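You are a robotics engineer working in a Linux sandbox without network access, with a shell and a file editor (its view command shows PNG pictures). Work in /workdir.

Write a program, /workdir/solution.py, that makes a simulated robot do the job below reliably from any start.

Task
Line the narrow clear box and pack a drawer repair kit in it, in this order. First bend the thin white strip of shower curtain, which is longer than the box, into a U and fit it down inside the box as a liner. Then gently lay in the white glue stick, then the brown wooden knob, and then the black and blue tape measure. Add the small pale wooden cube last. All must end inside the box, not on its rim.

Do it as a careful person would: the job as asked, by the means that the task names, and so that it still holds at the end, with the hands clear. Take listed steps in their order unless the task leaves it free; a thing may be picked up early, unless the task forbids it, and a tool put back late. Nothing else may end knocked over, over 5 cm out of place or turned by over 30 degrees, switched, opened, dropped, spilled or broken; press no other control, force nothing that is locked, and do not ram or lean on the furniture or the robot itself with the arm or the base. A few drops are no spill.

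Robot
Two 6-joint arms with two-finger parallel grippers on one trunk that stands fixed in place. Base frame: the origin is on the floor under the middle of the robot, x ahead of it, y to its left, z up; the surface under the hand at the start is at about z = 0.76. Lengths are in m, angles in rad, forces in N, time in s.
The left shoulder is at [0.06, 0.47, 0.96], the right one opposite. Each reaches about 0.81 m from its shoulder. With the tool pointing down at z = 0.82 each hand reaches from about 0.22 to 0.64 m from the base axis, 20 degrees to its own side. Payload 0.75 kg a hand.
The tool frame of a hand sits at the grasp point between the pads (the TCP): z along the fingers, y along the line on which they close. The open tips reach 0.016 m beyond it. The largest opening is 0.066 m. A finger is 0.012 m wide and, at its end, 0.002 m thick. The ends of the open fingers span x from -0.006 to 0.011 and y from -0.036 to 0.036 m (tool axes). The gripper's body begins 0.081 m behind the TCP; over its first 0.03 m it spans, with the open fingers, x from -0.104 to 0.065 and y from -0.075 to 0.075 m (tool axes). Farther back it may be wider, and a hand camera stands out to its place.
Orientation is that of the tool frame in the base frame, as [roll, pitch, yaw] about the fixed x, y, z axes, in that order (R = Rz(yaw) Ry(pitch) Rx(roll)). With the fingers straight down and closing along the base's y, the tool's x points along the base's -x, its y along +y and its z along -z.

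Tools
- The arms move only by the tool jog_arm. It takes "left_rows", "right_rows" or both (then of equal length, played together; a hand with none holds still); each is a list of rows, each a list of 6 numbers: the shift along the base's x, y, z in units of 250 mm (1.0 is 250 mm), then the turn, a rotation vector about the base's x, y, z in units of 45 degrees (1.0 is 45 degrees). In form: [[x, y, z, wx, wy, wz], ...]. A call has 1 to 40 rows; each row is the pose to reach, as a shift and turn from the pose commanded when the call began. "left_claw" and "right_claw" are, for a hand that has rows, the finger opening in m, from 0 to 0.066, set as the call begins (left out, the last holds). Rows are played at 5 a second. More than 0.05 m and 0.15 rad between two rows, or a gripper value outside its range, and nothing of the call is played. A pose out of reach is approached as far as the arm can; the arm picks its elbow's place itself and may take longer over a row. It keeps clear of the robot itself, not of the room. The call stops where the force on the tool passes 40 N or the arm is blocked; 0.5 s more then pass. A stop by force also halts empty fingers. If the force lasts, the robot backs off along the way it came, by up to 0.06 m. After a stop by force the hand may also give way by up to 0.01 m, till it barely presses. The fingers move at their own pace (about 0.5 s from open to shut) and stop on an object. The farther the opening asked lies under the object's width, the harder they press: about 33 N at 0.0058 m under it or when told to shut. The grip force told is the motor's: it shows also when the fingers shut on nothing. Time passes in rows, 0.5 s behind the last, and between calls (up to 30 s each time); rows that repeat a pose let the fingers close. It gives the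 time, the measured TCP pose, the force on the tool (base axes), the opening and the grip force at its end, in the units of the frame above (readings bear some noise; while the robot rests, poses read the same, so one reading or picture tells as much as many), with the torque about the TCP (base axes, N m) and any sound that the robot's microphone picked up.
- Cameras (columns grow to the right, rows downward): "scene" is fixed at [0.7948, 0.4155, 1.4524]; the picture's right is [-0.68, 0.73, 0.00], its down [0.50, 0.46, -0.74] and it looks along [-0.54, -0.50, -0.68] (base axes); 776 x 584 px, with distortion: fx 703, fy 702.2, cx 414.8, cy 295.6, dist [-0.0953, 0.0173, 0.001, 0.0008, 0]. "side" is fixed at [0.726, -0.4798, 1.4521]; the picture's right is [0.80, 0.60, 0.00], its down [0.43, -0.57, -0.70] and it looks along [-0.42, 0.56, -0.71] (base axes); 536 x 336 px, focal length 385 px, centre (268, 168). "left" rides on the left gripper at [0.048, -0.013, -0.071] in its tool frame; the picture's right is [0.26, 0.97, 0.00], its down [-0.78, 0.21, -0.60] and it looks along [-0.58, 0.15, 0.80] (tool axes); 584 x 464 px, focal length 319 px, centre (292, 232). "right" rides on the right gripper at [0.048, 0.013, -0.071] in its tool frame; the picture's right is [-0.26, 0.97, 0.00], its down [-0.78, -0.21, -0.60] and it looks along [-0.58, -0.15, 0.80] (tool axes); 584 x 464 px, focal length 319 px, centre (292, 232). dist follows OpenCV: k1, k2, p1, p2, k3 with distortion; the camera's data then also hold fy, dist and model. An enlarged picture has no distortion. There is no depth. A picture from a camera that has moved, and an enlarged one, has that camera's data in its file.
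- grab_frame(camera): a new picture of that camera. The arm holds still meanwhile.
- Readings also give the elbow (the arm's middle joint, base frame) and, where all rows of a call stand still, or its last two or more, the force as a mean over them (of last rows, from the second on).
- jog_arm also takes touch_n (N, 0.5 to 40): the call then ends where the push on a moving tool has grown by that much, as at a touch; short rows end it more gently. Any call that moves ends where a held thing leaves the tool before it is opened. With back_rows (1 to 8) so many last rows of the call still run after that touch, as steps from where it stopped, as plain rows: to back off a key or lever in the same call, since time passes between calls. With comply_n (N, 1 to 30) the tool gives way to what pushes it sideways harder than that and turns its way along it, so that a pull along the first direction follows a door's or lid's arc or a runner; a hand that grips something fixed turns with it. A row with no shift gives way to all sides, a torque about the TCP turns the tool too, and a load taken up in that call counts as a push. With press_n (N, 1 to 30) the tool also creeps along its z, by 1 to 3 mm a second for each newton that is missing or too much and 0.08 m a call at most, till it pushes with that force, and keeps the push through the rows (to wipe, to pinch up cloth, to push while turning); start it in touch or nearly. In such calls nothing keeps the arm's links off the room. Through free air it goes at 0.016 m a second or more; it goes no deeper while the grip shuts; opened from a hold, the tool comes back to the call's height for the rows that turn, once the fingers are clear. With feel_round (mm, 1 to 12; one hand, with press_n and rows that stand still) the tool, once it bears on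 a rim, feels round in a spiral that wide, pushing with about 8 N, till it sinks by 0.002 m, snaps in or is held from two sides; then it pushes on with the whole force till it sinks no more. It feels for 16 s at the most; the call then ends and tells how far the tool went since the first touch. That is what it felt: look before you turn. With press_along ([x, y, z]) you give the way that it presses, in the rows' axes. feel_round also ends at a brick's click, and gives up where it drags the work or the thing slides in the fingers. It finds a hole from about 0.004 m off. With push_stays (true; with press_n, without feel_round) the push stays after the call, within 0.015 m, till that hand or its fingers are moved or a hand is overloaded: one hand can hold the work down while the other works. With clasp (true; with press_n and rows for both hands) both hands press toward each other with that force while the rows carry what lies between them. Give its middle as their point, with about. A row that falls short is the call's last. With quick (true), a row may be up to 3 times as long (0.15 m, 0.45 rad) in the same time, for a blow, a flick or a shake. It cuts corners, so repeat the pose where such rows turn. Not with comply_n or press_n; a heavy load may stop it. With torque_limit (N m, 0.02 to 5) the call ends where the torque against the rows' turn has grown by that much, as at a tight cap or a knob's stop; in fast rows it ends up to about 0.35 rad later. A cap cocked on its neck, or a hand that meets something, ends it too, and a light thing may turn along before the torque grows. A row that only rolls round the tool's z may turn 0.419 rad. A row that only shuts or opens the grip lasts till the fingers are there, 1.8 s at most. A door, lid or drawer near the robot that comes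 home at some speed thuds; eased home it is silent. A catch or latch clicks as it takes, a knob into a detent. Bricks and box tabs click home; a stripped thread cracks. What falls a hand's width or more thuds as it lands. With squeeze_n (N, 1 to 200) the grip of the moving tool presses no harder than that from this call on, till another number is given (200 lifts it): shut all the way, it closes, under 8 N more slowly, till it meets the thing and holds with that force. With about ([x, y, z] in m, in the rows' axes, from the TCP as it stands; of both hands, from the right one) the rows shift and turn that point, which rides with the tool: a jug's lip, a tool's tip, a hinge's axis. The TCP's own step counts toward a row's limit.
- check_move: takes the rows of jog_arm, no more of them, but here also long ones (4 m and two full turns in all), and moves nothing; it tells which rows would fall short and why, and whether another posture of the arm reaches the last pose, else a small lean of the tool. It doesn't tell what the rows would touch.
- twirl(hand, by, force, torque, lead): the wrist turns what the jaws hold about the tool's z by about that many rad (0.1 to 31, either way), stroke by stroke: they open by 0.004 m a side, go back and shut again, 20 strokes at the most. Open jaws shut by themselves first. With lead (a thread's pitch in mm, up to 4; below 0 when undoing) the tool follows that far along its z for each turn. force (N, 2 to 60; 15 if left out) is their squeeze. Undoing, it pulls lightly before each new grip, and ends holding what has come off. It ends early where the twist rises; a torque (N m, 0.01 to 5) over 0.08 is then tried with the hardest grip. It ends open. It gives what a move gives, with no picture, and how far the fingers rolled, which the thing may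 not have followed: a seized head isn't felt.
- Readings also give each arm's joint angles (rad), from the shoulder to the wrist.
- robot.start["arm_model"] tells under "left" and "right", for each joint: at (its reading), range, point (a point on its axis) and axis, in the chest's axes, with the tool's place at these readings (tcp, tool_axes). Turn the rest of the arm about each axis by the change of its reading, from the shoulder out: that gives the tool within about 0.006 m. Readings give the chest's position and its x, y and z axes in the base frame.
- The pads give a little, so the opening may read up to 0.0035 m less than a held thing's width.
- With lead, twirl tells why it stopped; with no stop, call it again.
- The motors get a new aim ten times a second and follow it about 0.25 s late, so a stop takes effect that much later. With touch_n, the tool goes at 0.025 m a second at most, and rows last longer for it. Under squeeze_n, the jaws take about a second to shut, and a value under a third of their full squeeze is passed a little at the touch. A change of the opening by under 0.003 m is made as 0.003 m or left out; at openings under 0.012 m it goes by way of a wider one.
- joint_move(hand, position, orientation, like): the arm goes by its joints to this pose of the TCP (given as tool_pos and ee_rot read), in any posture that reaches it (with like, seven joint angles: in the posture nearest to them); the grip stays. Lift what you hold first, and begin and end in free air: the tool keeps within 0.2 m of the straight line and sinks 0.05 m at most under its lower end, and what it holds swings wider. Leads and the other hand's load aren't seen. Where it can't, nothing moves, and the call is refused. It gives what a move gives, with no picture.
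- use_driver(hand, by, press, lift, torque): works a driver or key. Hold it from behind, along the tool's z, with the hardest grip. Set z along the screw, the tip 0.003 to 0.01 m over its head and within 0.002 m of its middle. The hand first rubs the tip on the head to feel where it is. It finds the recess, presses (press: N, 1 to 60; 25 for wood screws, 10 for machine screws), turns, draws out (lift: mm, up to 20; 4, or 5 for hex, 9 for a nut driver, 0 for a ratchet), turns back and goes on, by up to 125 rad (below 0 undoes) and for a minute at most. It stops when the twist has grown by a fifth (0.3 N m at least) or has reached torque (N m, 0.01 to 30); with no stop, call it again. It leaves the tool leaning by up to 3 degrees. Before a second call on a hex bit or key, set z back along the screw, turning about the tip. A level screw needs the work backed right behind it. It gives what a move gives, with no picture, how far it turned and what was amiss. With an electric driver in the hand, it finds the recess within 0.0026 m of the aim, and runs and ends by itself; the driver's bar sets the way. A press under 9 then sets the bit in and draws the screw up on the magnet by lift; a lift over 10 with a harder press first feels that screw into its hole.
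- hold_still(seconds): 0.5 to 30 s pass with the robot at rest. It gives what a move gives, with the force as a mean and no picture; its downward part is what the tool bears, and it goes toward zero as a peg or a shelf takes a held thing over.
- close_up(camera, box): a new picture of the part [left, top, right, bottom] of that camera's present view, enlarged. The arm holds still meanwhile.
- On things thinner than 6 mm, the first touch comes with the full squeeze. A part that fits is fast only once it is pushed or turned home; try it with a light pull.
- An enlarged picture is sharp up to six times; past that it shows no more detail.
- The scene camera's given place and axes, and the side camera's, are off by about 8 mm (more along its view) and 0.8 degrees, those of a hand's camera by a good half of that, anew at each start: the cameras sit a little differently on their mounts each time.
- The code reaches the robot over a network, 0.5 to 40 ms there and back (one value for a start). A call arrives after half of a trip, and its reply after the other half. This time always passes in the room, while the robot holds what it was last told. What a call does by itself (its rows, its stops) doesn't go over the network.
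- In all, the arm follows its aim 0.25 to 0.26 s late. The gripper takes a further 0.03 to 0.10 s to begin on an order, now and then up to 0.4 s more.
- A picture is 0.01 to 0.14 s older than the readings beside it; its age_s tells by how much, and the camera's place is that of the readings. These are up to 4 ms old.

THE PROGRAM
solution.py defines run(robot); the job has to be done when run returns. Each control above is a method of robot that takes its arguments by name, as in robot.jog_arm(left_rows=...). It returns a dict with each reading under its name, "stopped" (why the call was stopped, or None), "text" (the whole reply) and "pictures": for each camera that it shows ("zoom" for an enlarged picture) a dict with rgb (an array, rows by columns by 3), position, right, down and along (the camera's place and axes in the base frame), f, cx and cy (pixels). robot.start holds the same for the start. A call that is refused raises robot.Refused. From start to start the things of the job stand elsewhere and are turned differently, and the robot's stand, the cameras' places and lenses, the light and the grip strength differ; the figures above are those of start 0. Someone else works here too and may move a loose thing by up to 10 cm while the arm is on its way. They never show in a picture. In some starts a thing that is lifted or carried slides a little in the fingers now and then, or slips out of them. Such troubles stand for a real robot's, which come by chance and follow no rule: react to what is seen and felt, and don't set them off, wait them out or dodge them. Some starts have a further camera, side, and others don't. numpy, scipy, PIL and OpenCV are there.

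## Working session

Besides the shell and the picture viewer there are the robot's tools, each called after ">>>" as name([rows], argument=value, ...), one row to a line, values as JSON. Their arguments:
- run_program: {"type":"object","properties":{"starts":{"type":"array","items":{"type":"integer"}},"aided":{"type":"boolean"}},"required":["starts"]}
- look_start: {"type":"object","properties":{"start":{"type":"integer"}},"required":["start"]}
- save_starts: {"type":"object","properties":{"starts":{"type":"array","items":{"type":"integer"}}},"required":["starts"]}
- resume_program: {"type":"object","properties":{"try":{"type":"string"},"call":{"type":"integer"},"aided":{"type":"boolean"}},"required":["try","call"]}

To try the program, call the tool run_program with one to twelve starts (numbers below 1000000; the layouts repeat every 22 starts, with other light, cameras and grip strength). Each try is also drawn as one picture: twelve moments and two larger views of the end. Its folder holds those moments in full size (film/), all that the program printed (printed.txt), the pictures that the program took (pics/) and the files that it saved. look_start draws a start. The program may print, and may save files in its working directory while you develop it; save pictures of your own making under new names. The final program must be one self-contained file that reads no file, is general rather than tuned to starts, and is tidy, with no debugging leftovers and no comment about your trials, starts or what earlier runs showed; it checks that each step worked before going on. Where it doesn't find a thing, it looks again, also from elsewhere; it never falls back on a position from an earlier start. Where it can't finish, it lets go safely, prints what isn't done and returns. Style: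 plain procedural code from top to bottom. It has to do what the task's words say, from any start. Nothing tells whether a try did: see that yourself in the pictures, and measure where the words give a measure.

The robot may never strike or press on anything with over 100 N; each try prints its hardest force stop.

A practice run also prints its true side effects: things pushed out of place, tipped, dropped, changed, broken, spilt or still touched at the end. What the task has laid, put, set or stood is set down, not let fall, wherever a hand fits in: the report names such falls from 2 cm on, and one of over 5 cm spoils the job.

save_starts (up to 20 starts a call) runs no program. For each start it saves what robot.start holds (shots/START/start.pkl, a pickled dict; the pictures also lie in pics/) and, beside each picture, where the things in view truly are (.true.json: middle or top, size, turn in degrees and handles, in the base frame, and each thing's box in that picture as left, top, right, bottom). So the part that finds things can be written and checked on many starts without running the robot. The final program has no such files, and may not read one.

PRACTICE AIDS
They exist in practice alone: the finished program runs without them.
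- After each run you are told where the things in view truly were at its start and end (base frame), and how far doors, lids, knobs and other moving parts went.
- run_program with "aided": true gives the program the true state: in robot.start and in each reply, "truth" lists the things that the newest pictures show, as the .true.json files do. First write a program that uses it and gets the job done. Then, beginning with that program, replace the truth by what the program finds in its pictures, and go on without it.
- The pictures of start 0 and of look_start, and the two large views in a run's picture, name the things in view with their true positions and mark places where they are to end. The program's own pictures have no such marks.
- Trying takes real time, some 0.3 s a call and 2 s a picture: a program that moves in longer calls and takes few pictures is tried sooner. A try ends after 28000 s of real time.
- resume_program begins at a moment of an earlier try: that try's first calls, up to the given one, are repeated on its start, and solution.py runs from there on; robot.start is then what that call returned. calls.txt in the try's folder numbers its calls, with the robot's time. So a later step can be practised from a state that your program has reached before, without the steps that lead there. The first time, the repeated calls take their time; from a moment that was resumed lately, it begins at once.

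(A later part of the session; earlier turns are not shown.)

View /tmp/m.png

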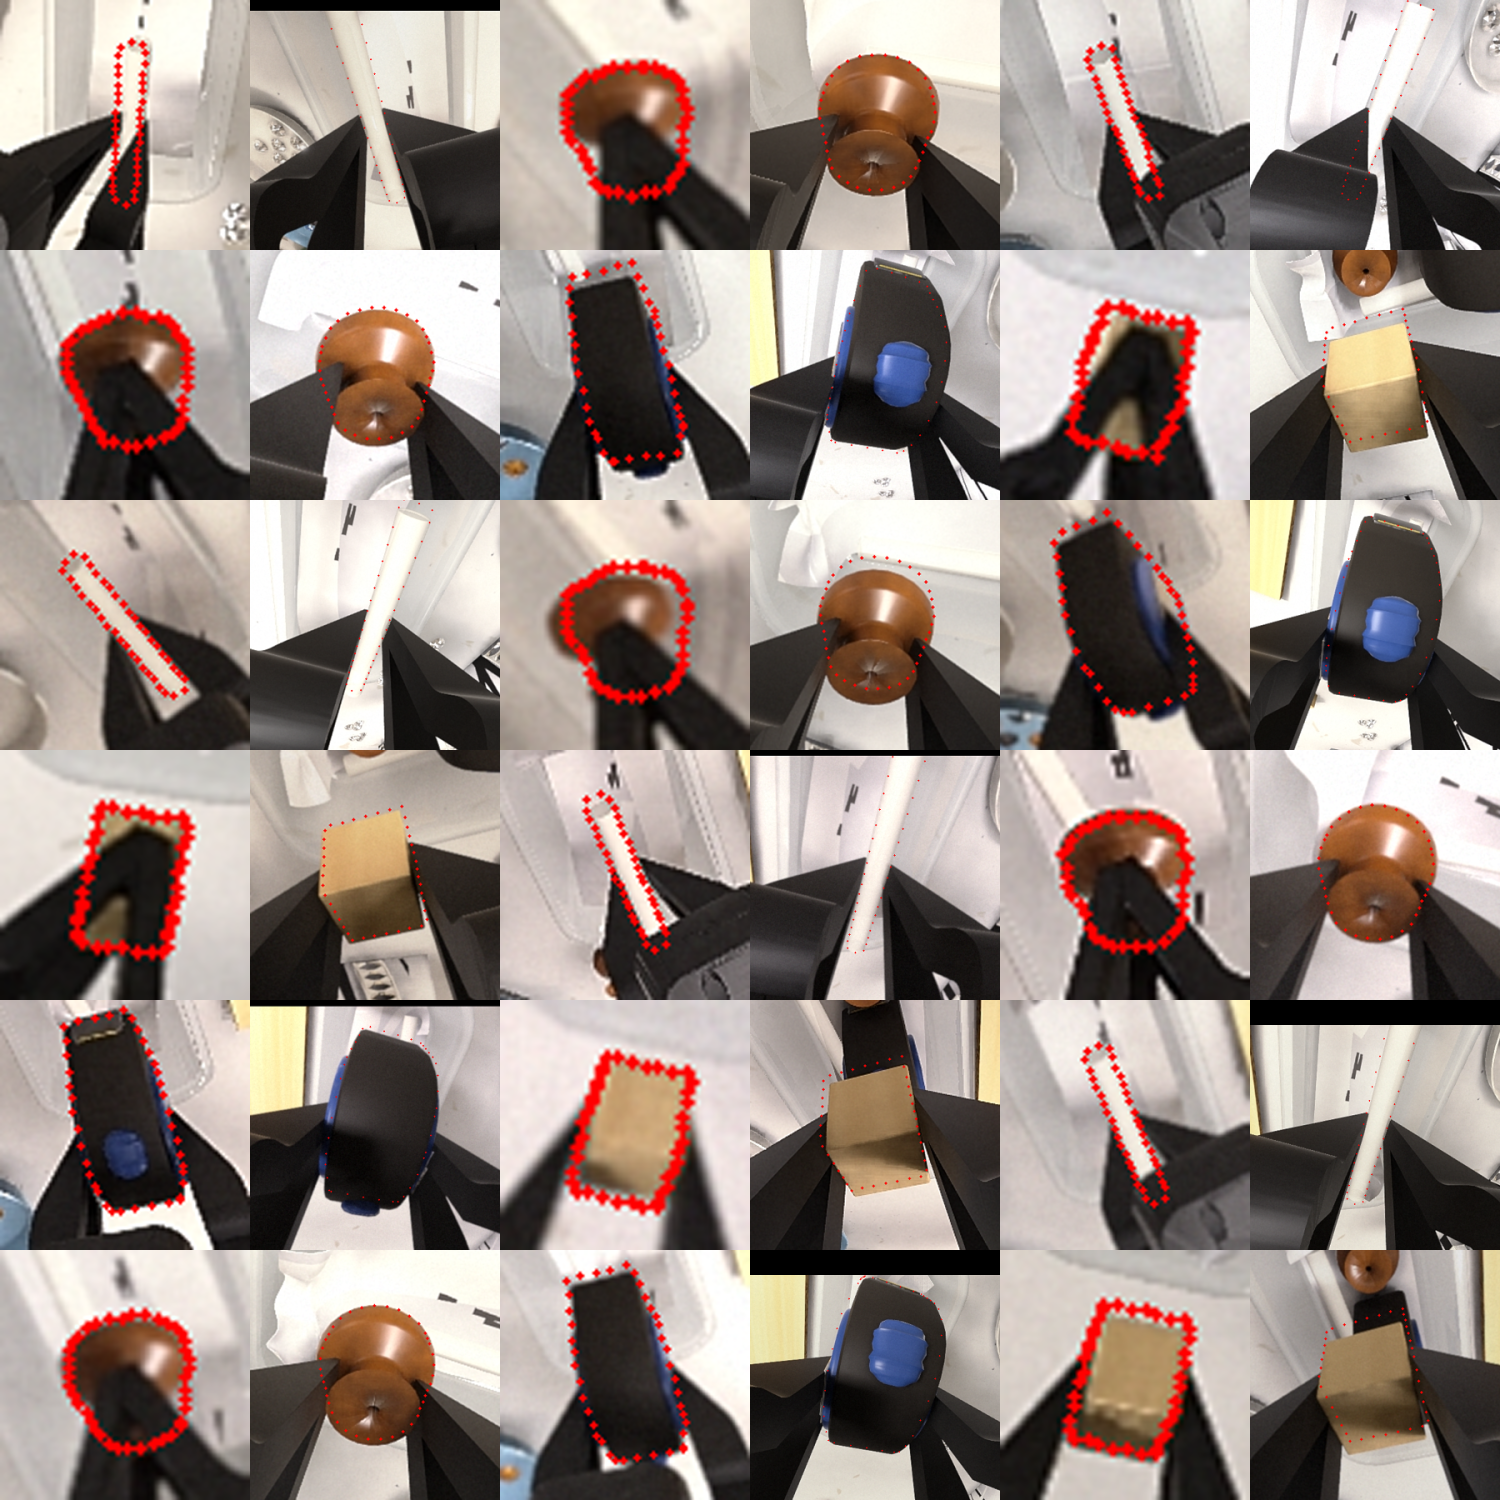

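```bash
cd /workdir; wc -l src/*.py dev/dbg.py; cat src/10_head.py src/20_arm.py src/30_cal.py
```

```text
   45 src/10_head.py
  141 src/20_arm.py
  173 src/30_cal.py
  216 src/40_see.py
  169 src/50_plan.py
  146 src/60_track.py
  160 src/70_liner.py
  136 src/80_pack.py
   83 dev/dbg.py
 1269 total
import itertools

import cv2
import numpy as np
from scipy import ndimage, optimize
from scipy.spatial import ConvexHull
from scipy.spatial.transform import Rotation

HANDS = ("right", "left")
SIDE = {"right": -1.0, "left": 1.0}
UP = np.array([0.0, 0.0, 1.0])
DOWN = np.diag([-1.0, 1.0, -1.0])         # fingers straight down, closing along the base's y
OPEN = 0.066
TIP = np.array([0.0032, 0.0, 0.016])      # middle of the fingertips in the tool frame
JOINTS = [0, 1, 3, 4, 5, 6]               # the readings hold a dummy third joint
FRICTION = np.array([2.5, 8.0, 6.0, 2.0, 3.5, 2.5]) * 1e-3    # rad that a joint trails its command
STRAIN = np.array([0.0, 0.028, 0.0, 0.0, 0.0, 0.0])            # and so much more for each metre of reach

state = {}   # the robot, its last readings, the arms' models and what is known of the table


class Trouble(Exception):
    """A step that could not be done."""


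def turn(vector):
    return Rotation.from_rotvec(vector).as_matrix()


def turn_of(matrix):
    return Rotation.from_matrix(matrix).as_rotvec()


def unit(v):
    return v / np.linalg.norm(v, axis=-1, keepdims=True)


def heading(yaw):
    return np.array([np.cos(yaw), np.sin(yaw), 0.0])


def upright(matrix):
    u, _, v = np.linalg.svd(matrix)
    return u @ v


# ---------------------------------------------------------------- arms

def make_arm(start, hand):
    """The arm's geometry, with no joint offsets or camera shift known yet."""
    model, chest = start["arm_model"][hand], np.array(start["chest position"])
    return dict(at=np.array(model["at"])[JOINTS], point=np.array(model["point"])[JOINTS] + chest,
                axis=unit(np.array(model["axis"])[JOINTS]), range=np.array(model["range"])[JOINTS],
                tcp=np.array(model["tcp"]) + chest, axes=upright(np.array(model["tool_axes"]).T),
                error=np.zeros(12), play=np.zeros(6))


def forward(arm, q):
    """Place, axes and Jacobian of the tool at these joint angles."""
    R, shift, axes, points = np.eye(3), np.zeros(3), [], []
    for step, point, axis in zip(turn(arm["axis"] * (q - arm["at"])[:, None]), arm["point"], arm["axis"]):
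        axes.append(R @ axis)
        points.append(R @ point + shift)
        shift, R = shift + R @ (point - step @ point), R @ step
    p, axes = R @ arm["tcp"] + shift, np.array(axes)
    return p, R @ arm["axes"], np.vstack([np.cross(axes, p - np.array(points)).T, axes.T])


def inverse(arm, p, R, q):
    """Joint angles near q that give this pose, or None."""
    for _ in range(40):
        at, axes, J = forward(arm, q)
        miss = np.r_[p - at, turn_of(R @ axes.T)]
        if np.abs(miss).max() < 2e-5:
            return q
        step = np.linalg.solve(J.T @ J + 1e-5 * np.eye(6), J.T @ miss)
        q = q + step * min(1.0, 0.4 / np.abs(step).max())
        q[2] = max(q[2], 0.1)
    return None


def read_joints(hand):
    """The joint angles as the motors read them, refined by the finer reading of the tool's pose."""
    reply = state["reply"]
    q = np.array(reply[hand + "_joint angles"])[JOINTS]
    R = Rotation.from_euler("xyz", reply[hand + "_ee_rot"]).as_matrix()
    at, axes, J = forward(state[hand], q)
    miss = np.r_[(np.array(reply[hand + "_tool_pos"]) - at) * 10, turn_of(R @ axes.T)]
    J = J * np.array([10, 10, 10, 1, 1, 1])[:, None]
    return q + np.linalg.solve(J.T @ J + np.eye(6), J.T @ miss)


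def tool_pose(hand):
    """Where the tool truly is."""
    return forward(state[hand], read_joints(hand) + state[hand]["error"][:6])[:2]


def gap(hand):
    return state["reply"][hand + "_finger_gap"]


def posture(hand, p, R, near=None, elbow=0.5):
    """The readings that put the tool truly at this pose, or None where that is at the edge of the arm's reach."""
    arm = state[hand]
    if near is None:
        out = p - arm["point"][0]
        yaw = np.arctan2(R[1, 1], R[0, 1]) - np.pi / 2
        swing = -SIDE[hand] * np.arctan2(out[1], out[0])
        roll = swing + SIDE[hand] * yaw
        near = np.array([swing, 0.3, 1.4, 0.0, 1.4, np.arctan2(np.sin(roll), np.cos(roll))])
    q = inverse(arm, p, R, near + arm["error"][:6])
    if q is None:
        return None
    q = q - arm["error"][:6]
    inside = np.all(q > arm["range"][:, 0] + 0.08) and np.all(q < arm["range"][:, 1] - 0.08)
    return q if inside and q[2] > elbow else None


def play(hand, path, claw=None, pressing=False, **options):
    """Run through these joint readings, each joint led by as much as its friction makes it trail."""
    arm = state[hand]
    for first in range(0, len(path), 30):
        q = before = read_joints(hand)
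        origin, axes, _ = forward(arm, q + arm["play"])
        lead, rows = arm["play"], [np.zeros(6)]
        for target in path[first:first + 30]:
            most = FRICTION + STRAIN * np.linalg.norm((forward(arm, target)[0] - arm["point"][0])[:2])
            lead = np.clip(lead + 8 * (target - q), -most, most)
            q = target
            p, R, _ = forward(arm, q + lead)
            row = np.r_[p - origin, turn_of(R @ axes.T)]
            step = row - rows[-1]
            parts = int(max(np.linalg.norm(step[:3]) / 0.048, np.linalg.norm(step[3:]) / 0.145)) + 1
            rows += [row - step * k / parts for k in range(parts - 1, -1, -1)]
        call = {hand + "_rows": (np.array(rows[1:41]) / np.repeat([0.25, np.pi / 4], 3)).tolist(), **options}
        if claw is not None:
            call[hand + "_claw"] = float(claw)
        reply = state["reply"] = state["robot"].jog_arm(**call)
        now = read_joints(hand)
        if reply["stopped"] or "approached as far" in reply["text"]:
            arm["play"] = np.zeros(6)
            return reply["stopped"] or "out of reach"
        arm["play"] = q + lead - now
        if not pressing:
            arm["play"] = np.where(np.abs(now - before) > 0.004, lead, np.clip(arm["play"], -most, most))
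    return None


def line(hand, poses, step):
    """Joint readings along straight lines through these poses, by the joints where a line leaves the reach."""
    q, (p0, R0), path = read_joints(hand), tool_pose(hand), []
    for p1, R1 in poses:
        w = turn_of(R1 @ R0.T)
        count = int(max(np.linalg.norm(p1 - p0) / step, np.linalg.norm(w) / (4 * step))) + 1
        part = [q]
        for k in np.arange(1, count + 1) / count:
            part.append(posture(hand, p0 + k * (p1 - p0), turn(k * w) @ R0, part[-1], elbow=0.4))
            if part[-1] is None or np.abs(part[-1] - part[-2]).max() > 0.5:
                end = posture(hand, p1, R1, elbow=0.4)
                if end is None:
                    raise Trouble("a place is out of the %s arm's reach" % hand)
                part = list(np.linspace(q, end, max(count, int(np.abs(end - q).max() / 0.08) + 1) + 1))
                break
        path += part[1:]
        q, p0, R0 = path[-1], p1, R1
    return path


def move(hand, p, R, step=0.03, within=None, **options):
    """Move straight to a pose and, if asked, correct it till it is that near. Returns why it stopped, or None."""
    stopped = play(hand, line(hand, [(p, R)], step), **options)
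    for _ in range(4 if within else 0):
        at, axes = tool_pose(hand)
        if stopped or max(np.linalg.norm(p - at), 0.1 * np.linalg.norm(turn_of(R @ axes.T))) < within:
            break
        stopped = play(hand, line(hand, [(p, R)], step))
    return stopped


def grip(hand, opening, rows=3, **options):
    """Set the fingers while the arm keeps its command."""
    call = {hand + "_rows": [[0.0] * 6] * rows, hand + "_claw": float(opening)}
    before = read_joints(hand)
    state["reply"] = state["robot"].jog_arm(**call, **options)
    state[hand]["play"] = state[hand]["play"] + before - read_joints(hand)


# ---------------------------------------------------------------- cameras

def camera_axes(picture):
    return upright(np.array([picture["right"], picture["down"], picture["along"]]).T)


def place_camera(view, error):
    """True place and axes of a hand's camera, given the joint offsets and the camera's shift on its mount."""
    p, R, _ = forward(state[view["hand"]], view["q"] + error[:6])
    return p + R @ (view["mount"] + error[6:9]), R @ turn(error[9:]) @ view["mount_axes"]


def take_picture(hand):
    """A picture of the hand's camera, with the camera's true pose."""
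    robot = state["robot"]
    state["reply"] = robot.hold_still(seconds=0.5)
    picture = robot.grab_frame(camera=hand)["pictures"][hand]
    q = read_joints(hand)
    p, R, _ = forward(state[hand], q)
    view = dict(hand=hand, q=q, gap=gap(hand), rgb=np.asarray(picture["rgb"]), f=picture["f"],
                centre=np.array([picture["cx"], picture["cy"]]) - 0.5,
                mount=(np.array(picture["position"]) - p) @ R, mount_axes=R.T @ camera_axes(picture))
    view["C"], view["R"] = place_camera(view, state[hand]["error"])
    return view


def project(view, points):
    local = (points - view["C"]) @ view["R"]
    return local[..., :2] / np.maximum(local[..., 2:], 1e-3) * view["f"] + view["centre"]


def sight(view, pixels):
    """The directions of these pixels in the camera's own axes."""
    flat = (pixels - view["centre"]) / view["f"]
    return unit(np.concatenate([flat, np.ones_like(flat[..., :1])], axis=-1))


def back_project(view, pixels, height):
    ray = sight(view, pixels) @ view["R"].T
    return view["C"] + ray * (height - view["C"][2]) / np.minimum(ray[..., 2:], -1e-3)


def find_fingertips(views):
    """The open fingers' outline in a hand's pictures, and the pixel in the middle of each fingertip's edge."""
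    bright = np.percentile([view["rgb"].max(axis=2) for view in views], 75, axis=0).astype(np.float32)
    level = 0.5 * (np.percentile(bright, 5) + np.percentile(bright, 70))
    fine = cv2.resize(bright, None, fx=4, fy=4, interpolation=cv2.INTER_CUBIC) < level
    edges = []
    for outline in cv2.findContours(fine.astype(np.uint8), cv2.RETR_EXTERNAL, cv2.CHAIN_APPROX_NONE)[0]:
        corners = (cv2.approxPolyDP(outline, 5, True)[:, 0] + 0.5) / 4 - 0.5
        edges += zip(corners, np.roll(corners, 1, axis=0))
    edges = np.array(edges)
    ends = back_project(dict(views[0], C=views[0]["mount"] * [1, 1, -1], R=views[0]["mount_axes"] * [[1], [1], [-1]]),
                        edges, -TIP[2])[..., :2]
    tips = []
    for side in (-1, 1):
        miss = (np.linalg.norm(np.abs(ends[:, 0] - ends[:, 1]) - [0.01, 0], axis=1)
                + 0.25 * np.linalg.norm(ends.mean(axis=1) - [TIP[0], side * OPEN / 2], axis=1))
        if miss.min() < 0.006:
            tips.append((TIP + [0, side * views[0]["gap"] / 2, 0], edges[miss.argmin()].mean(axis=0)))
    return bright < level, tips


def find_features(view, fingers):
    free = cv2.dilate(fingers.astype(np.uint8), np.ones((11, 11), np.uint8)) == 0
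    sift = cv2.SIFT_create(1000, contrastThreshold=0.008, edgeThreshold=8, enable_precise_upscale=True)
    points, words = sift.detectAndCompute(cv2.cvtColor(view["rgb"], cv2.COLOR_RGB2GRAY), free.astype(np.uint8))
    if len(points) < 2:
        return np.eye(3), np.eye(3, 128, dtype=np.float32), np.ones(3)
    return (sight(view, np.array([point.pt for point in points])), np.sqrt(words / words.sum(axis=1, keepdims=True)),
            np.array([max(1.0, point.size / 4) for point in points]))


def match_features(views, features, slack):
    """Like features of two pictures whose rays meet, to within slack (rad), at about the table's level."""
    matches = []
    for a, b in itertools.combinations(range(len(views)), 2):
        base = views[b]["C"] - views[a]["C"]
        if np.linalg.norm(base) < 0.02:
            continue
        likeness = features[a][1] @ features[b][1].T
        i, j = np.arange(len(likeness)), likeness.argmax(axis=1)
        best, mutual = likeness[i, j], likeness.argmax(axis=0)[j] == i
        likeness[i, j] = 0
        keep = mutual & (1 - best < 0.7 * (1 - likeness.max(axis=1)))
        i, j = i[keep], j[keep]
        ray_a, ray_b = features[a][0][i] @ views[a]["R"].T, features[b][0][j] @ views[b]["R"].T
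        point, miss = meet(views[a]["C"], ray_a, views[b]["C"], ray_b)
        keep = (np.abs(miss) < slack) & (np.abs(point[:, 2] - 0.8) < 0.1 + 2 * slack)
        if keep.sum() >= 5:
            matches += [(a, b, *features[a][0][k], *features[b][0][m], max(features[a][2][k], features[b][2][m]))
                        for k, m in zip(i[keep], j[keep])]
    return np.array(matches).reshape(-1, 9)


def meet(from_a, ray_a, from_b, ray_b):
    """Where pairs of rays come nearest, and the angle by which they miss each other."""
    base, normal = from_b - from_a, np.cross(ray_a, ray_b)
    reach = (np.cross(base, ray_b) * normal).sum(axis=1) / ((normal ** 2).sum(axis=1) + 1e-12)
    lever = np.hypot(np.linalg.norm(np.cross(base, ray_a), axis=1), np.linalg.norm(np.cross(base, ray_b), axis=1))
    return from_a + reach[:, None] * ray_a, (normal * base).sum(axis=1) / (lever + 1e-9)


def calibrate(views):
    """Fit both arms' joint offsets and camera mounts so that the pictures agree; then measure the table's level."""
    spread = np.tile([0.02, 0.01, 0.01, 0.05, 0.05, 0.08] + [0.005] * 3 + [0.01] * 3, 2)
    sample, fingers, tips = {}, {}, {}
    for hand in HANDS:
        own = [view for view in views if view["hand"] == hand]
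        sample[hand] = own[0]
        fingers[hand], tips[hand] = find_fingertips(own)
    features = [find_features(view, fingers[view["hand"]]) for view in views]

    def crossings(errors, matches):
        for view in views:
            view["C"], view["R"] = place_camera(view, errors.reshape(2, 12)[HANDS.index(view["hand"])])
        C, R = np.array([view["C"] for view in views]), np.array([view["R"] for view in views])
        a, b = matches[:, :2].T.astype(int)
        return meet(C[a], np.einsum("nij,nj->ni", R[a], matches[:, 2:5]),
                    C[b], np.einsum("nij,nj->ni", R[b], matches[:, 5:8]))

    def misses(errors, matches, scale):
        miss = crossings(errors, matches)[1] * views[0]["f"] / matches[:, 8] / scale
        parts = [np.sign(miss) * np.sqrt(np.log1p(miss ** 2)), errors / spread]
        for hand, error in zip(HANDS, errors.reshape(2, 12)):
            own = dict(sample[hand], C=sample[hand]["mount"] + error[6:9], R=turn(error[9:]) @ sample[hand]["mount_axes"])
            parts += [project(own, tip) - pixel for tip, pixel in tips[hand]]
        return np.concatenate(parts)

    errors = np.concatenate([state[hand]["error"] for hand in HANDS])
    for slack, scales in ((0.1, (8, 3, 1)), (0.01, (0.7,))):
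        matches = match_features(views, features, slack)
        if len(matches) < 100:
            return False
        for scale in scales:
            errors = optimize.least_squares(misses, errors, x_scale=spread, args=(matches, scale), max_nfev=12).x
        points, miss = crossings(errors, matches)
    for hand, error in zip(HANDS, errors.reshape(2, 12)):
        state[hand]["error"] = error
    good = np.abs(miss) * views[0]["f"] < 0.7
    levels = np.arange(0.74, 0.78, 0.0002)
    counts = np.exp(-0.5 * ((points[good, 2] - levels[:, None]) / 0.001) ** 2).sum(axis=1)
    state["table"] = levels[counts.argmax()]
    return good.sum() > 300


SURVEY = [   # for the right hand, mirrored for the left: x, y, z, lean sideways, lean forward, yaw
    (0.30, -0.12, 1.08, 0.0, 0.0, 0.0), (0.27, -0.04, 1.04, 0.15, 0.15, 0.15), (0.33, -0.02, 0.97, 0.45, -0.1, -0.2),
    (0.36, -0.06, 0.94, 0.3, -0.45, 0.1), (0.38, -0.10, 0.98, 0.0, 0.1, 0.7), (0.40, -0.16, 1.00, -0.2, 0.2, 1.2),
    (0.35, -0.22, 0.95, -0.3, 0.3, 0.5), (0.30, -0.24, 1.02, 0.1, 0.35, 0.0), (0.40, -0.22, 0.94, 0.4, 0.2, -0.5),
    (0.42, -0.28, 1.02, 0.1, 0.1, -1.0), (0.32, -0.34, 1.00, -0.1, -0.1, -0.3), (0.30, -0.36, 1.06, 0.0, 0.25, 0.3)]


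def survey_pose(hand, x, y, z, sideways, ahead, yaw):
    mirror = -SIDE[hand]
    return np.array([x, mirror * y, z]), turn([mirror * sideways, 0, 0]) @ turn([0, ahead, 0]) @ turn(mirror * yaw * UP) @ DOWN


def park(hand):
    move(hand, *survey_pose(hand, *SURVEY[-1]))


def survey():
    """Look over the table from many sides with each hand in turn."""
    views = []
    park("left")
    for hand in HANDS:
        for stop in SURVEY:
            move(hand, *survey_pose(hand, *stop), claw=OPEN)
            views.append(take_picture(hand))
    return views
```

```bash
cd /workdir; cat src/40_see.py src/50_plan.py
```

```text
# ---------------------------------------------------------------- finding things

def ring(length, width, corner, height):
    """A level rectangle with round corners, as points all round."""
    angle = (np.repeat(np.arange(4), 7) + np.tile(np.linspace(0, 1, 7), 4)) * np.pi / 2
    centre = np.repeat([[1, 1], [-1, 1], [-1, -1], [1, -1]], 7, axis=0) * [length / 2 - corner, width / 2 - corner]
    return np.c_[centre + corner * np.c_[np.cos(angle), np.sin(angle)], np.full(28, height)]


def disc(radius, height):
    return ring(2 * radius, 2 * radius, radius, height)


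RIM, FLOOR, BOARD = 0.061, 0.0045, 0.009    # over the table
SHAPES = {    # points whose hull is the thing at rest: x along it, z up from what it lies on
    "box": np.vstack([ring(0.162, 0.090, 0.025, 0.0565), ring(0.161, 0.089, 0.025, 0.0595)]),
    "strip": ring(0.208, 0.060, 0.0, 0.001),
    "stick": np.vstack([disc(0.0055, end)[:, ::-1] for end in (-0.05, 0.05)]) + 0.0055 * UP,
    "knob": np.vstack([disc(0.010, 0.0), disc(0.0155, 0.004), disc(0.016, 0.010), disc(0.011, 0.027)]),
    "tape": np.vstack([np.vstack([disc(0.0345, side * 0.0145)[:, [0, 2, 1]], disc(0.026, side * 0.018)[:, [0, 2, 1]],
                                  [[-0.0355, side * 0.0145, -0.032], [0.0355, side * 0.0145, -0.032]]])
                       for side in (-1, 1)]).clip([-1, -1, -0.032]) + 0.032 * UP,
    "cube": np.vstack([ring(0.022, 0.022, 0.0, 0.0), ring(0.022, 0.022, 0.0, 0.024)])}
FALLEN = dict(knob=turn([0, 1.83, 0]), tape=turn([np.pi / 2, 0, 0]))          # how these lie when they have toppled
STEP = dict(box=0.03, strip=0.05, stick=0.1, knob=0.4, tape=0.4, cube=0.4)    # a plain edge in each thing's cue
CLEAR = dict(box=0.7, strip=0.5, stick=0.58, knob=0.45, tape=0.45, cube=0.5)  # share of the outline that has to show


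def finger(side, opening):
    """Points whose hull is one finger, in the tool frame."""
    levels = ((0.0, -0.002, 0.009, 0.002), (0.052, -0.021, 0.018, 0.024), (0.075, -0.030, 0.027, 0.028))
    return np.array([(x, side * (opening / 2 + y), TIP[2] - up)
                     for up, back, front, thick in levels for x in (back, front) for y in (0.0, thick)])


def hide(view, points, margin=5):
    """Mark the part of a picture that the hull of these points covers."""
    points = points[(points - view["C"]) @ view["R"][:, 2] > 0.005]
    if len(points) > 2:
        outline = cv2.convexHull(project(view, points).clip(-8000, 8000).astype(np.int32))
        cv2.fillConvexPoly(view["free"], outline, 0.0)
        cv2.polylines(view["free"], [outline], True, 0.0, 2 * margin)


def prepare(view):
    """Add a picture's colours relative to the table's, its glare, and what its own fingers leave free."""
    p, R, _ = forward(state[view["hand"]], view["q"] + state[view["hand"]]["error"][:6])
    view["free"] = np.ones(view["rgb"].shape[:2], np.float32)
    for side in (-1, 1):
        hide(view, p + finger(side, view["gap"]) @ R.T)
    rgb = view["rgb"].astype(np.float32) + 8
    sample = rgb[view["free"] > 0][::7]
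    sample = sample[sample.max(axis=1) > 0.6 * np.percentile(sample.max(axis=1), 90)]
    tint = np.ptp(np.log(sample), axis=1)
    view["colour"] = np.log(rgb / np.median(sample[tint <= np.percentile(tint, 20) + 0.08], axis=0)).astype(np.float32)
    view["glare"] = cv2.GaussianBlur((view["rgb"].min(axis=2) > 247).astype(np.float32), (0, 0), 1)
    return view


def cue(view, name):
    """A picture in which the thing is brighter than its surroundings."""
    red, green, blue = cv2.split(view["colour"])
    if name in ("box", "strip"):
        return (red + green + blue) / 3
    if name == "stick":
        return blue
    if name == "knob":
        like = np.minimum(red - green - 0.3, green - blue + 0.1)
    elif name == "cube":
        like = np.minimum(np.minimum(red - blue - 0.22, 0.35 - red + green), green + 1.1)
    else:
        like = np.maximum(-0.9 - np.maximum(red, green), blue - green - 0.3)
    return (0.5 + 4 * like).clip(0, 1)


def sample_at(image, pixels):
    pixels = pixels.astype(np.float32)
    return cv2.remap(image, pixels[..., 0], pixels[..., 1], cv2.INTER_LINEAR)


def smooth(image, free, sigma):
    return cv2.GaussianBlur(image * free, (0, 0), sigma) / (cv2.GaussianBlur(free, (0, 0), sigma) + 1e-6)


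def silhouette(view, points, count=80):
    """Evenly spread points of the hull's outline as the camera sees it, and the outward normals in the picture."""
    order = cv2.convexHull(project(view, points).astype(np.float32), returnPoints=False)[:, 0]
    corners = points[np.r_[order, order[0]]]
    run = np.r_[0, np.linalg.norm(np.diff(corners, axis=0), axis=1).cumsum()]
    at = (np.arange(count) + 0.5) / count * run[-1]
    along = unit(np.diff(project(view, corners), axis=0)[np.searchsorted(run, at) - 1] + 1e-9)
    return np.array([np.interp(at, run, corners[:, k]) for k in range(3)]).T, along[:, ::-1] * [1, -1]


def edge_scores(name, views, cues, p, R, shifts, turns, size):
    """How well the outline, moved in each of these ways, lies on edges of that size; and how much of it is seen."""
    score, seen = np.zeros((2, len(shifts)))
    for view, image in zip(views, cues):
        points, normals = silhouette(view, p + SHAPES[name] @ R.T)
        pixels = project(view, (points - p) @ turns.transpose(0, 2, 1) + p + shifts[:, None])
        wide = np.clip(size * view["f"] / np.linalg.norm(p - view["C"]), 1.3, 12)
        image = smooth(image, view["free"], 0.6 * wide)
        ends = [pixels + wide * way for way in (-normals, normals, normals[:, ::-1] * [1, -1], normals[:, ::-1] * [-1, 1])]
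        inside, outside, ahead, behind = (sample_at(image, end) for end in ends)
        free = sample_at(view["free"], ends[0]) * sample_at(view["free"], ends[1])
        step = inside - outside
        if name == "strip":  # white on a table that is white with glare can't show
            free = free * (1 - sample_at(view["glare"], ends[1]))
        if name == "box":    # the clear rim shows as a step either way or as a thin dark line
            step = np.maximum(np.abs(step), 2 * (inside + outside - 2 * sample_at(image, pixels)))
        step = np.sign(step) * np.maximum(np.abs(step) - np.abs(ahead - behind), 0)
        score += (free * np.tanh(step / STEP[name])).mean(axis=1)
        seen += free.mean(axis=1)
    return score, seen


def fit(name, views, p, R, span=0.012, ways=None):
    """Slide and turn a thing's outline onto its edges in the pictures.

    The ways are twists (shift, turn); left out, it moves as on a table. The result holds the pose, how clear the
    edges are (0 to 1) and how many outlines' worth of them were in view."""
    if ways is None:
        ways = np.eye(6)[[0, 1] if name == "knob" and abs(R[2, 2]) > 0.9 else [0, 1, 5]]
    ways = ways * np.repeat([1.0, 0.7 / np.linalg.norm(SHAPES[name][:, :2], axis=1).max()], 3)
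    grid = np.array(list(itertools.product((0, -1, 1, -2, 2, -3, 3)[:7 if len(ways) < 4 else 5], repeat=len(ways)))) @ ways
    views = [view for view in views if sample_at(view["free"], project(view, p + SHAPES[name] @ R.T)[None]).mean() > 0.1]
    cues = [cue(view, name) for view in views]
    for size in np.geomspace(span / 3, 0.0008 if name == "strip" else 0.0002, 5):
        shifts, turns = size * grid[:, :3], turn(size * grid[:, 3:])
        score, seen = edge_scores(name, views, cues, p, R, shifts, turns, size * 0.7)
        best = np.argmax(score - 0.002 * np.linalg.norm(grid[:, :3], axis=1))
        p, R = p + shifts[best], turns[best] @ R
    return dict(p=p, R=R, clear=score[best] / (seen[best] + 0.05), seen=seen[best])


def candidates(name, views, low, high, level, lie, count=4):
    """The likeliest poses of a thing that lies in this way, at this level, within a rectangle of the table."""
    cell = 0.002
    points = SHAPES[name] @ lie.T
    foot = np.r_[points[:, :2].mean(axis=0), points[:, 2].min() - SHAPES[name][:, 2].min()]
    points = points - foot
    places = np.stack(np.meshgrid(*(np.arange(a - 0.11, b + 0.11, cell) for a, b in zip(low, high)),
                                  [level + points[:, 2].mean()], indexing="ij"), axis=-1)[:, :, 0]
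    total, weight = np.zeros((2,) + places.shape[:2], np.float32)
    for view in views:
        pixels = project(view, places)
        free = cv2.erode(sample_at(view["free"], pixels), np.ones((3, 3)))
        flat = sample_at(smooth(cue(view, name), view["free"], 0.8), pixels)
        if name == "box":
            flat = np.tanh(np.hypot(*np.gradient(flat)) / (0.5 * STEP[name]))
        elif name in ("strip", "stick"):
            flat = np.tanh((flat - smooth(flat, free, 3)) / (0.3 * STEP[name]))
        total += flat * free
        weight += free
    total /= weight + 0.3
    best, yaws = np.full((2,) + total.shape, -np.inf)
    reach = int(np.linalg.norm(points[:, :2], axis=1).max() / cell) + 10
    for yaw in np.arange(0, np.pi if lie[2, 2] > 0.9 else 2 * np.pi, 4.0 / (reach - 10)):
        corners = (points @ turn(yaw * UP).T)[:, 1::-1] / cell + reach
        shape = np.zeros((2 * reach + 1,) * 2, np.float32)
        cv2.fillConvexPoly(shape, cv2.convexHull((16 * corners).astype(np.int32)), 1.0, shift=4)
        if name == "box":
            shape = np.hypot(*np.gradient(cv2.GaussianBlur(shape, (0, 0), 1)))
        score = cv2.filter2D(total, -1, shape - cv2.GaussianBlur(shape, (0, 0), 4))
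        best, yaws = np.maximum(best, score), np.where(score > best, yaw, yaws)
    inside = np.all((places[..., :2] >= low) & (places[..., :2] <= high), axis=-1)
    peaks = np.argwhere(inside & (best == ndimage.maximum_filter(best, 9)))
    peaks = peaks[np.argsort(-best[tuple(peaks.T)])[:count]]
    return [(np.r_[places[i, j, :2], level] - turn(yaws[i, j] * UP) @ foot, turn(yaws[i, j] * UP) @ lie) for i, j in peaks]


def middle(name, thing):
    return thing["p"] + thing["R"] @ SHAPES[name].mean(axis=0)


def over_box(point):
    box = state["things"].get("box")
    return box is not None and np.all(np.abs((point - box["p"]) @ box["R"])[:2] < [0.07, 0.035])


def settle(name, views, found):
    """Fit a thing anew at the level of what it lies on: the box's floor, the wooden board or the table."""
    points = found["p"] + SHAPES[name] @ found["R"].T
    centre, level = middle(name, found), state["table"]
    if name in ("box", "strip"):
        return found
    if over_box(centre):
        level += FLOOR
    else:
        around = points + 0.008 * unit((points - centre) * [1, 1, 0] + 1e-9)
        around[:, 2] = level + BOARD
        pixels = [project(view, around)[None] for view in views]
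        wood = [sample_at(cue(view, "cube"), each) - 0.5 for view, each in zip(views, pixels)]
        level += BOARD * (np.sum(wood * np.array([sample_at(view["free"], each) for view, each in zip(views, pixels)])) > 0)
    rise = level - points[:, 2].min()
    return fit(name, views, found["p"] + rise * UP, found["R"]) if abs(rise) > 0.001 else found


def shows(name, found, share=1.0):
    return found["clear"] > share * CLEAR[name] and found["seen"] > 0.2


def merit(found):
    return found["clear"] * found["seen"] / (found["seen"] + 0.3)


def find(name, views, low=(0.2, -0.56), high=(0.6, 0.46)):
    """The thing's pose within a rectangle of the table, or None where these pictures don't show it."""
    levels = state["table"] + np.array([0.0, BOARD] if name == "stick" else [0.0])
    lies = [np.eye(3), FALLEN[name]] if name in FALLEN else [np.eye(3)]
    fits = [fit(name, views, p, R) for level in levels for lie in lies
            for p, R in candidates(name, views, low, high, level, lie)]
    fits = [settle(name, views, found) for found in fits if found["clear"] > 0.8 * CLEAR[name]]
    return max((found for found in fits if shows(name, found) and found["seen"] > 0.6), key=merit, default=None)


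# ---------------------------------------------------------------- planning grips

LEANS = (0.15, 0.3, 0.0, 0.45, -0.15, 0.6, -0.3, 0.75, -0.45, -0.6)
GRIPS = {   # width in the fingers, opening on the way to it, the grip's height on the thing and depth in the fingers
    "stick": dict(width=0.010, opening=0.030, height=0.0055, depth=0.003, yaw=0.0, leans=LEANS),
    "knob": dict(width=0.021, opening=0.043, height=0.026, depth=0.009, yaw=0.0, leans=LEANS),
    "tape": dict(width=0.032, opening=0.056, height=0.045, depth=0.017, yaw=0.0, leans=LEANS),
    "cube": dict(width=0.022, opening=0.044, height=0.015, depth=0.009, yaw=0.0, leans=LEANS),
    "fallen knob": dict(width=0.021, opening=0.046, height=0.026, depth=0.006, yaw=0.0, leans=(1.15, -1.15, 1.3, -1.3)),
    "fallen tape": dict(width=0.058, opening=OPEN, height=0.057, depth=0.005, yaw=np.pi / 2, leans=(0.9, -0.9, 1.05, -1.05))}
TURNS = dict(stick=2, knob=24, tape=2, cube=4)      # the kit in its order, and how many turns of each look alike
RELEASE = 0.007     # the fingers open by this much to let go
TRAVEL = 0.13       # height of the fingertips over the table on their way
BODY = [((-0.025, -0.075, -0.078), (0.025, 0.075, -0.078)), ((0.02, -0.035, -0.073), (0.058, 0.035, -0.073)),
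        ((0.065, -0.035, -0.11), (0.065, 0.035, -0.083)), ((-0.098, -0.023, -0.089), (-0.02, 0.023, -0.089)),
        ((-0.118, -0.023, -0.13), (-0.118, 0.023, -0.11))]      # faces of the rail, the camera and the housing
FACES = {name: np.unique(ConvexHull(points).equations.round(5), axis=0) for name, points in dict(
    {name: SHAPES[name] for name in TURNS}, box=np.vstack([ring(0.162, 0.090, 0.024, RIM), ring(0.162, 0.090, 0.024, 0.0)]),
    hollow=np.vstack([ring(0.131, 0.058, 0.014, -0.01), ring(0.160, 0.092, 0.023, 2 * RIM - FLOOR)])).items()}


def hand_points(opening):
    """Points all over the hand, in the tool frame."""
    parts = [np.mgrid[tuple(slice(a, b + 1e-6, (b - a) / np.ceil((b - a) / 0.008) if b > a else 1)
                            for a, b in zip(*face))].reshape(3, -1).T for face in BODY]
    for side in (-1, 1):
        tip, knee, root = finger(side, opening).reshape(3, 4, 3)
        parts += [np.linspace(tip, knee, 16).reshape(-1, 3), np.linspace(knee, root, 6).reshape(-1, 3)]
    return np.vstack(parts)


def clearance(points, things):
    """For each set of points, how near it comes to these things (up to 0.012 m)."""
    room = np.full(points.shape[:-1], 0.012)
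    for name, thing in things.items():
        if name in FACES:
            local = (points - thing["p"]) @ thing["R"]
            near = np.all(np.abs(local) < np.abs(SHAPES[name]).max(axis=0) + 0.012, axis=-1)
            local = np.c_[local[near], np.ones(near.sum())]
            away = (local @ FACES[name].T).max(axis=1)
            if name == "box":
                away = np.maximum(away, -(local @ FACES["hollow"].T).max(axis=1))
            room[near] = np.minimum(room[near], away)
    return room.min(axis=-1)


def tool_axes(yaw, lean=0.0):
    """Fingers down, with the camera's side toward this heading and the hand leaning that way."""
    return turn(yaw * UP) @ turn([0, lean, 0]) @ np.diag([1.0, -1.0, -1.0])


def make_hold(style, lean):
    """A way to hold a thing: the tool's pose in the thing's own frame, and the fingers' opening on it."""
    R = tool_axes(style["yaw"], lean)
    p = style["height"] * UP - R @ (TIP - style["depth"] * UP)
    p[2] = max(p[2], 0.002 + 0.006 * abs(np.sin(lean)) - (R @ TIP)[2])
    return dict(p=p, R=R, width=style["width"])


def grip_pose(hold, thing):
    """The tool's pose when it holds a thing that has this pose."""
    return thing["p"] + thing["R"] @ hold["p"], thing["R"] @ hold["R"]


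def way_out(R):
    """The steepest way up that leaves a thing between the fingers untouched."""
    return unit(UP - R[:, 1] * R[2, 1])


def raised(p, R, height=TRAVEL):
    """This place of the tool, lifted till the fingertips are at least that high over the table."""
    return p + UP * max(0.0, state["table"] + height - (p + R @ TIP)[2])


def strain(hand, p, R):
    """A cost for how far a pose stretches or twists the arm; endless out of reach."""
    if np.linalg.norm(p - 0.2 * R[:, 2] - state[hand]["point"][1]) > 0.605:
        return np.inf
    q = posture(hand, p, R)
    return np.inf if q is None else (max(0.0, 1.0 - q[2]) / 0.25) ** 2 + (q[5] / 2.2) ** 4


def best_grip(hand, name, hold, choices, opening, things):
    """Of these poses of a thing, the one at which the hand has the most room and ease; and its cost."""
    others = {each: thing for each, thing in things.items() if each != name}
    poses = [grip_pose(hold, choice) for choice in choices]
    shell = hand_points(opening)
    points = np.array([p + shell @ R.T for p, R in poses])
    ways = np.array([way_out(R) for _, R in poses])[:, None]
    room = np.min([clearance(points + rise * ways, others) for rise in (0.0, 0.02, 0.04)], axis=0)
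    over = points[..., 2] - state["table"] + np.where(shell[:, 2] < -0.06, -0.008, 0.006)
    room = np.minimum(room, over.min(axis=1))
    costs = np.where(room < -0.002, np.inf, (np.maximum(0.0, 0.008 - room) / 0.002) ** 2)
    costs += [choice.get("cost", 0.0) for choice in choices]
    best = dict(cost=np.inf)
    for k in np.argsort(costs):
        if costs[k] >= best["cost"]:
            break
        p, R = poses[k]
        cost = costs[k] + strain(hand, raised(p, R), R)
        if cost < best["cost"] and strain(hand, p, R) < np.inf:
            best = dict(choices[k], cost=cost, room=room[k])
    return best


def spot(name, things, layout):
    """Where a thing is to go, in the box's frame: the stick along one wall, the knob at one end, the tape behind
    it, and the cube on the knob, as the floor is full by then."""
    end, side = layout
    if name == "stick":
        return np.array([0.0, side * 0.019, FLOOR + 0.002])
    if name == "knob":
        return np.array([end * 0.039, -side * 0.004, FLOOR])
    knob = (things["knob"]["p"] - things["box"]["p"]) @ things["box"]["R"]
    if name == "tape":
        return np.array([-end * np.clip(0.058 - end * knob[0], 0.016, 0.027), -side * 0.003, FLOOR])
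    return knob + 0.027 * UP


def box_goals(name, things, layout):
    """The poses in which a thing may be let go in the box."""
    rolls = dict(stick=np.arange(-0.5, 0.51, 0.1), knob=(-0.24, -0.12, 0.0, 0.12, 0.24)).get(name, (0.0,))
    turns = 24 if name == "cube" else TURNS[name]
    box, centre = things["box"], SHAPES[name][:, 2].mean() * UP
    choices = []
    for yaw, roll in itertools.product(np.arange(turns) * 2 * np.pi / turns, rolls):
        R = box["R"] @ turn(yaw * UP) @ turn([roll, 0, 0])
        choices.append(dict(p=box["p"] + box["R"] @ spot(name, things, layout) + centre - R @ centre + 0.001 * UP, R=R,
                            cost=(roll / (0.5 if name == "stick" else 0.14)) ** 2))
    return choices


def plan_take(hand, name, style, hold, things):
    thing = things[name]
    choices = [dict(p=thing["p"], R=thing["R"] @ turn(2 * np.pi * k / TURNS[name] * UP)) for k in range(TURNS[name])]
    plans = []
    for share in (1.0, 0.5):
        opening = style["width"] + share * (style["opening"] - style["width"])
        take = best_grip(hand, name, hold, choices, opening, things)
        plans.append(dict(take, opening=opening, cost=take["cost"] + 6 * (1 - share)))
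    return min(plans, key=lambda take: take["cost"])


def plan_move(name, things, goals):
    """The hand and the hold with which a thing is best brought from where it lies to one of these goals."""
    style = GRIPS[name if things[name]["R"][2, 2] > 0.7 else "fallen " + name]
    best = dict(cost=np.inf)
    for lean, hand in itertools.product(style["leans"], HANDS):
        cost, hold = ((abs(lean) - style["leans"][0]) / 0.35) ** 2 + (lean < 0), make_hold(style, lean)
        if cost < best["cost"]:
            take = plan_take(hand, name, style, hold, things)
            if cost + take["cost"] < best["cost"]:
                put = best_grip(hand, name, hold, goals, hold["width"] + RELEASE, things)
                if cost + take["cost"] + put["cost"] < best["cost"]:
                    best = dict(cost=cost + take["cost"] + put["cost"], hand=hand, hold=hold, take=take, put=put)
    return best


def packing_cost(layout):
    """How awkward it would be to put the rest of the kit in, one thing after another."""
    things, total = dict(state["things"]), 0.0
    for name in TURNS:
        if name not in state["packed"]:
            total += min(plan_move(name, things, box_goals(name, things, layout))["cost"], 100.0)
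            box = things["box"]
            things[name] = dict(p=box["p"] + box["R"] @ spot(name, things, layout), R=box["R"])
    return total
```

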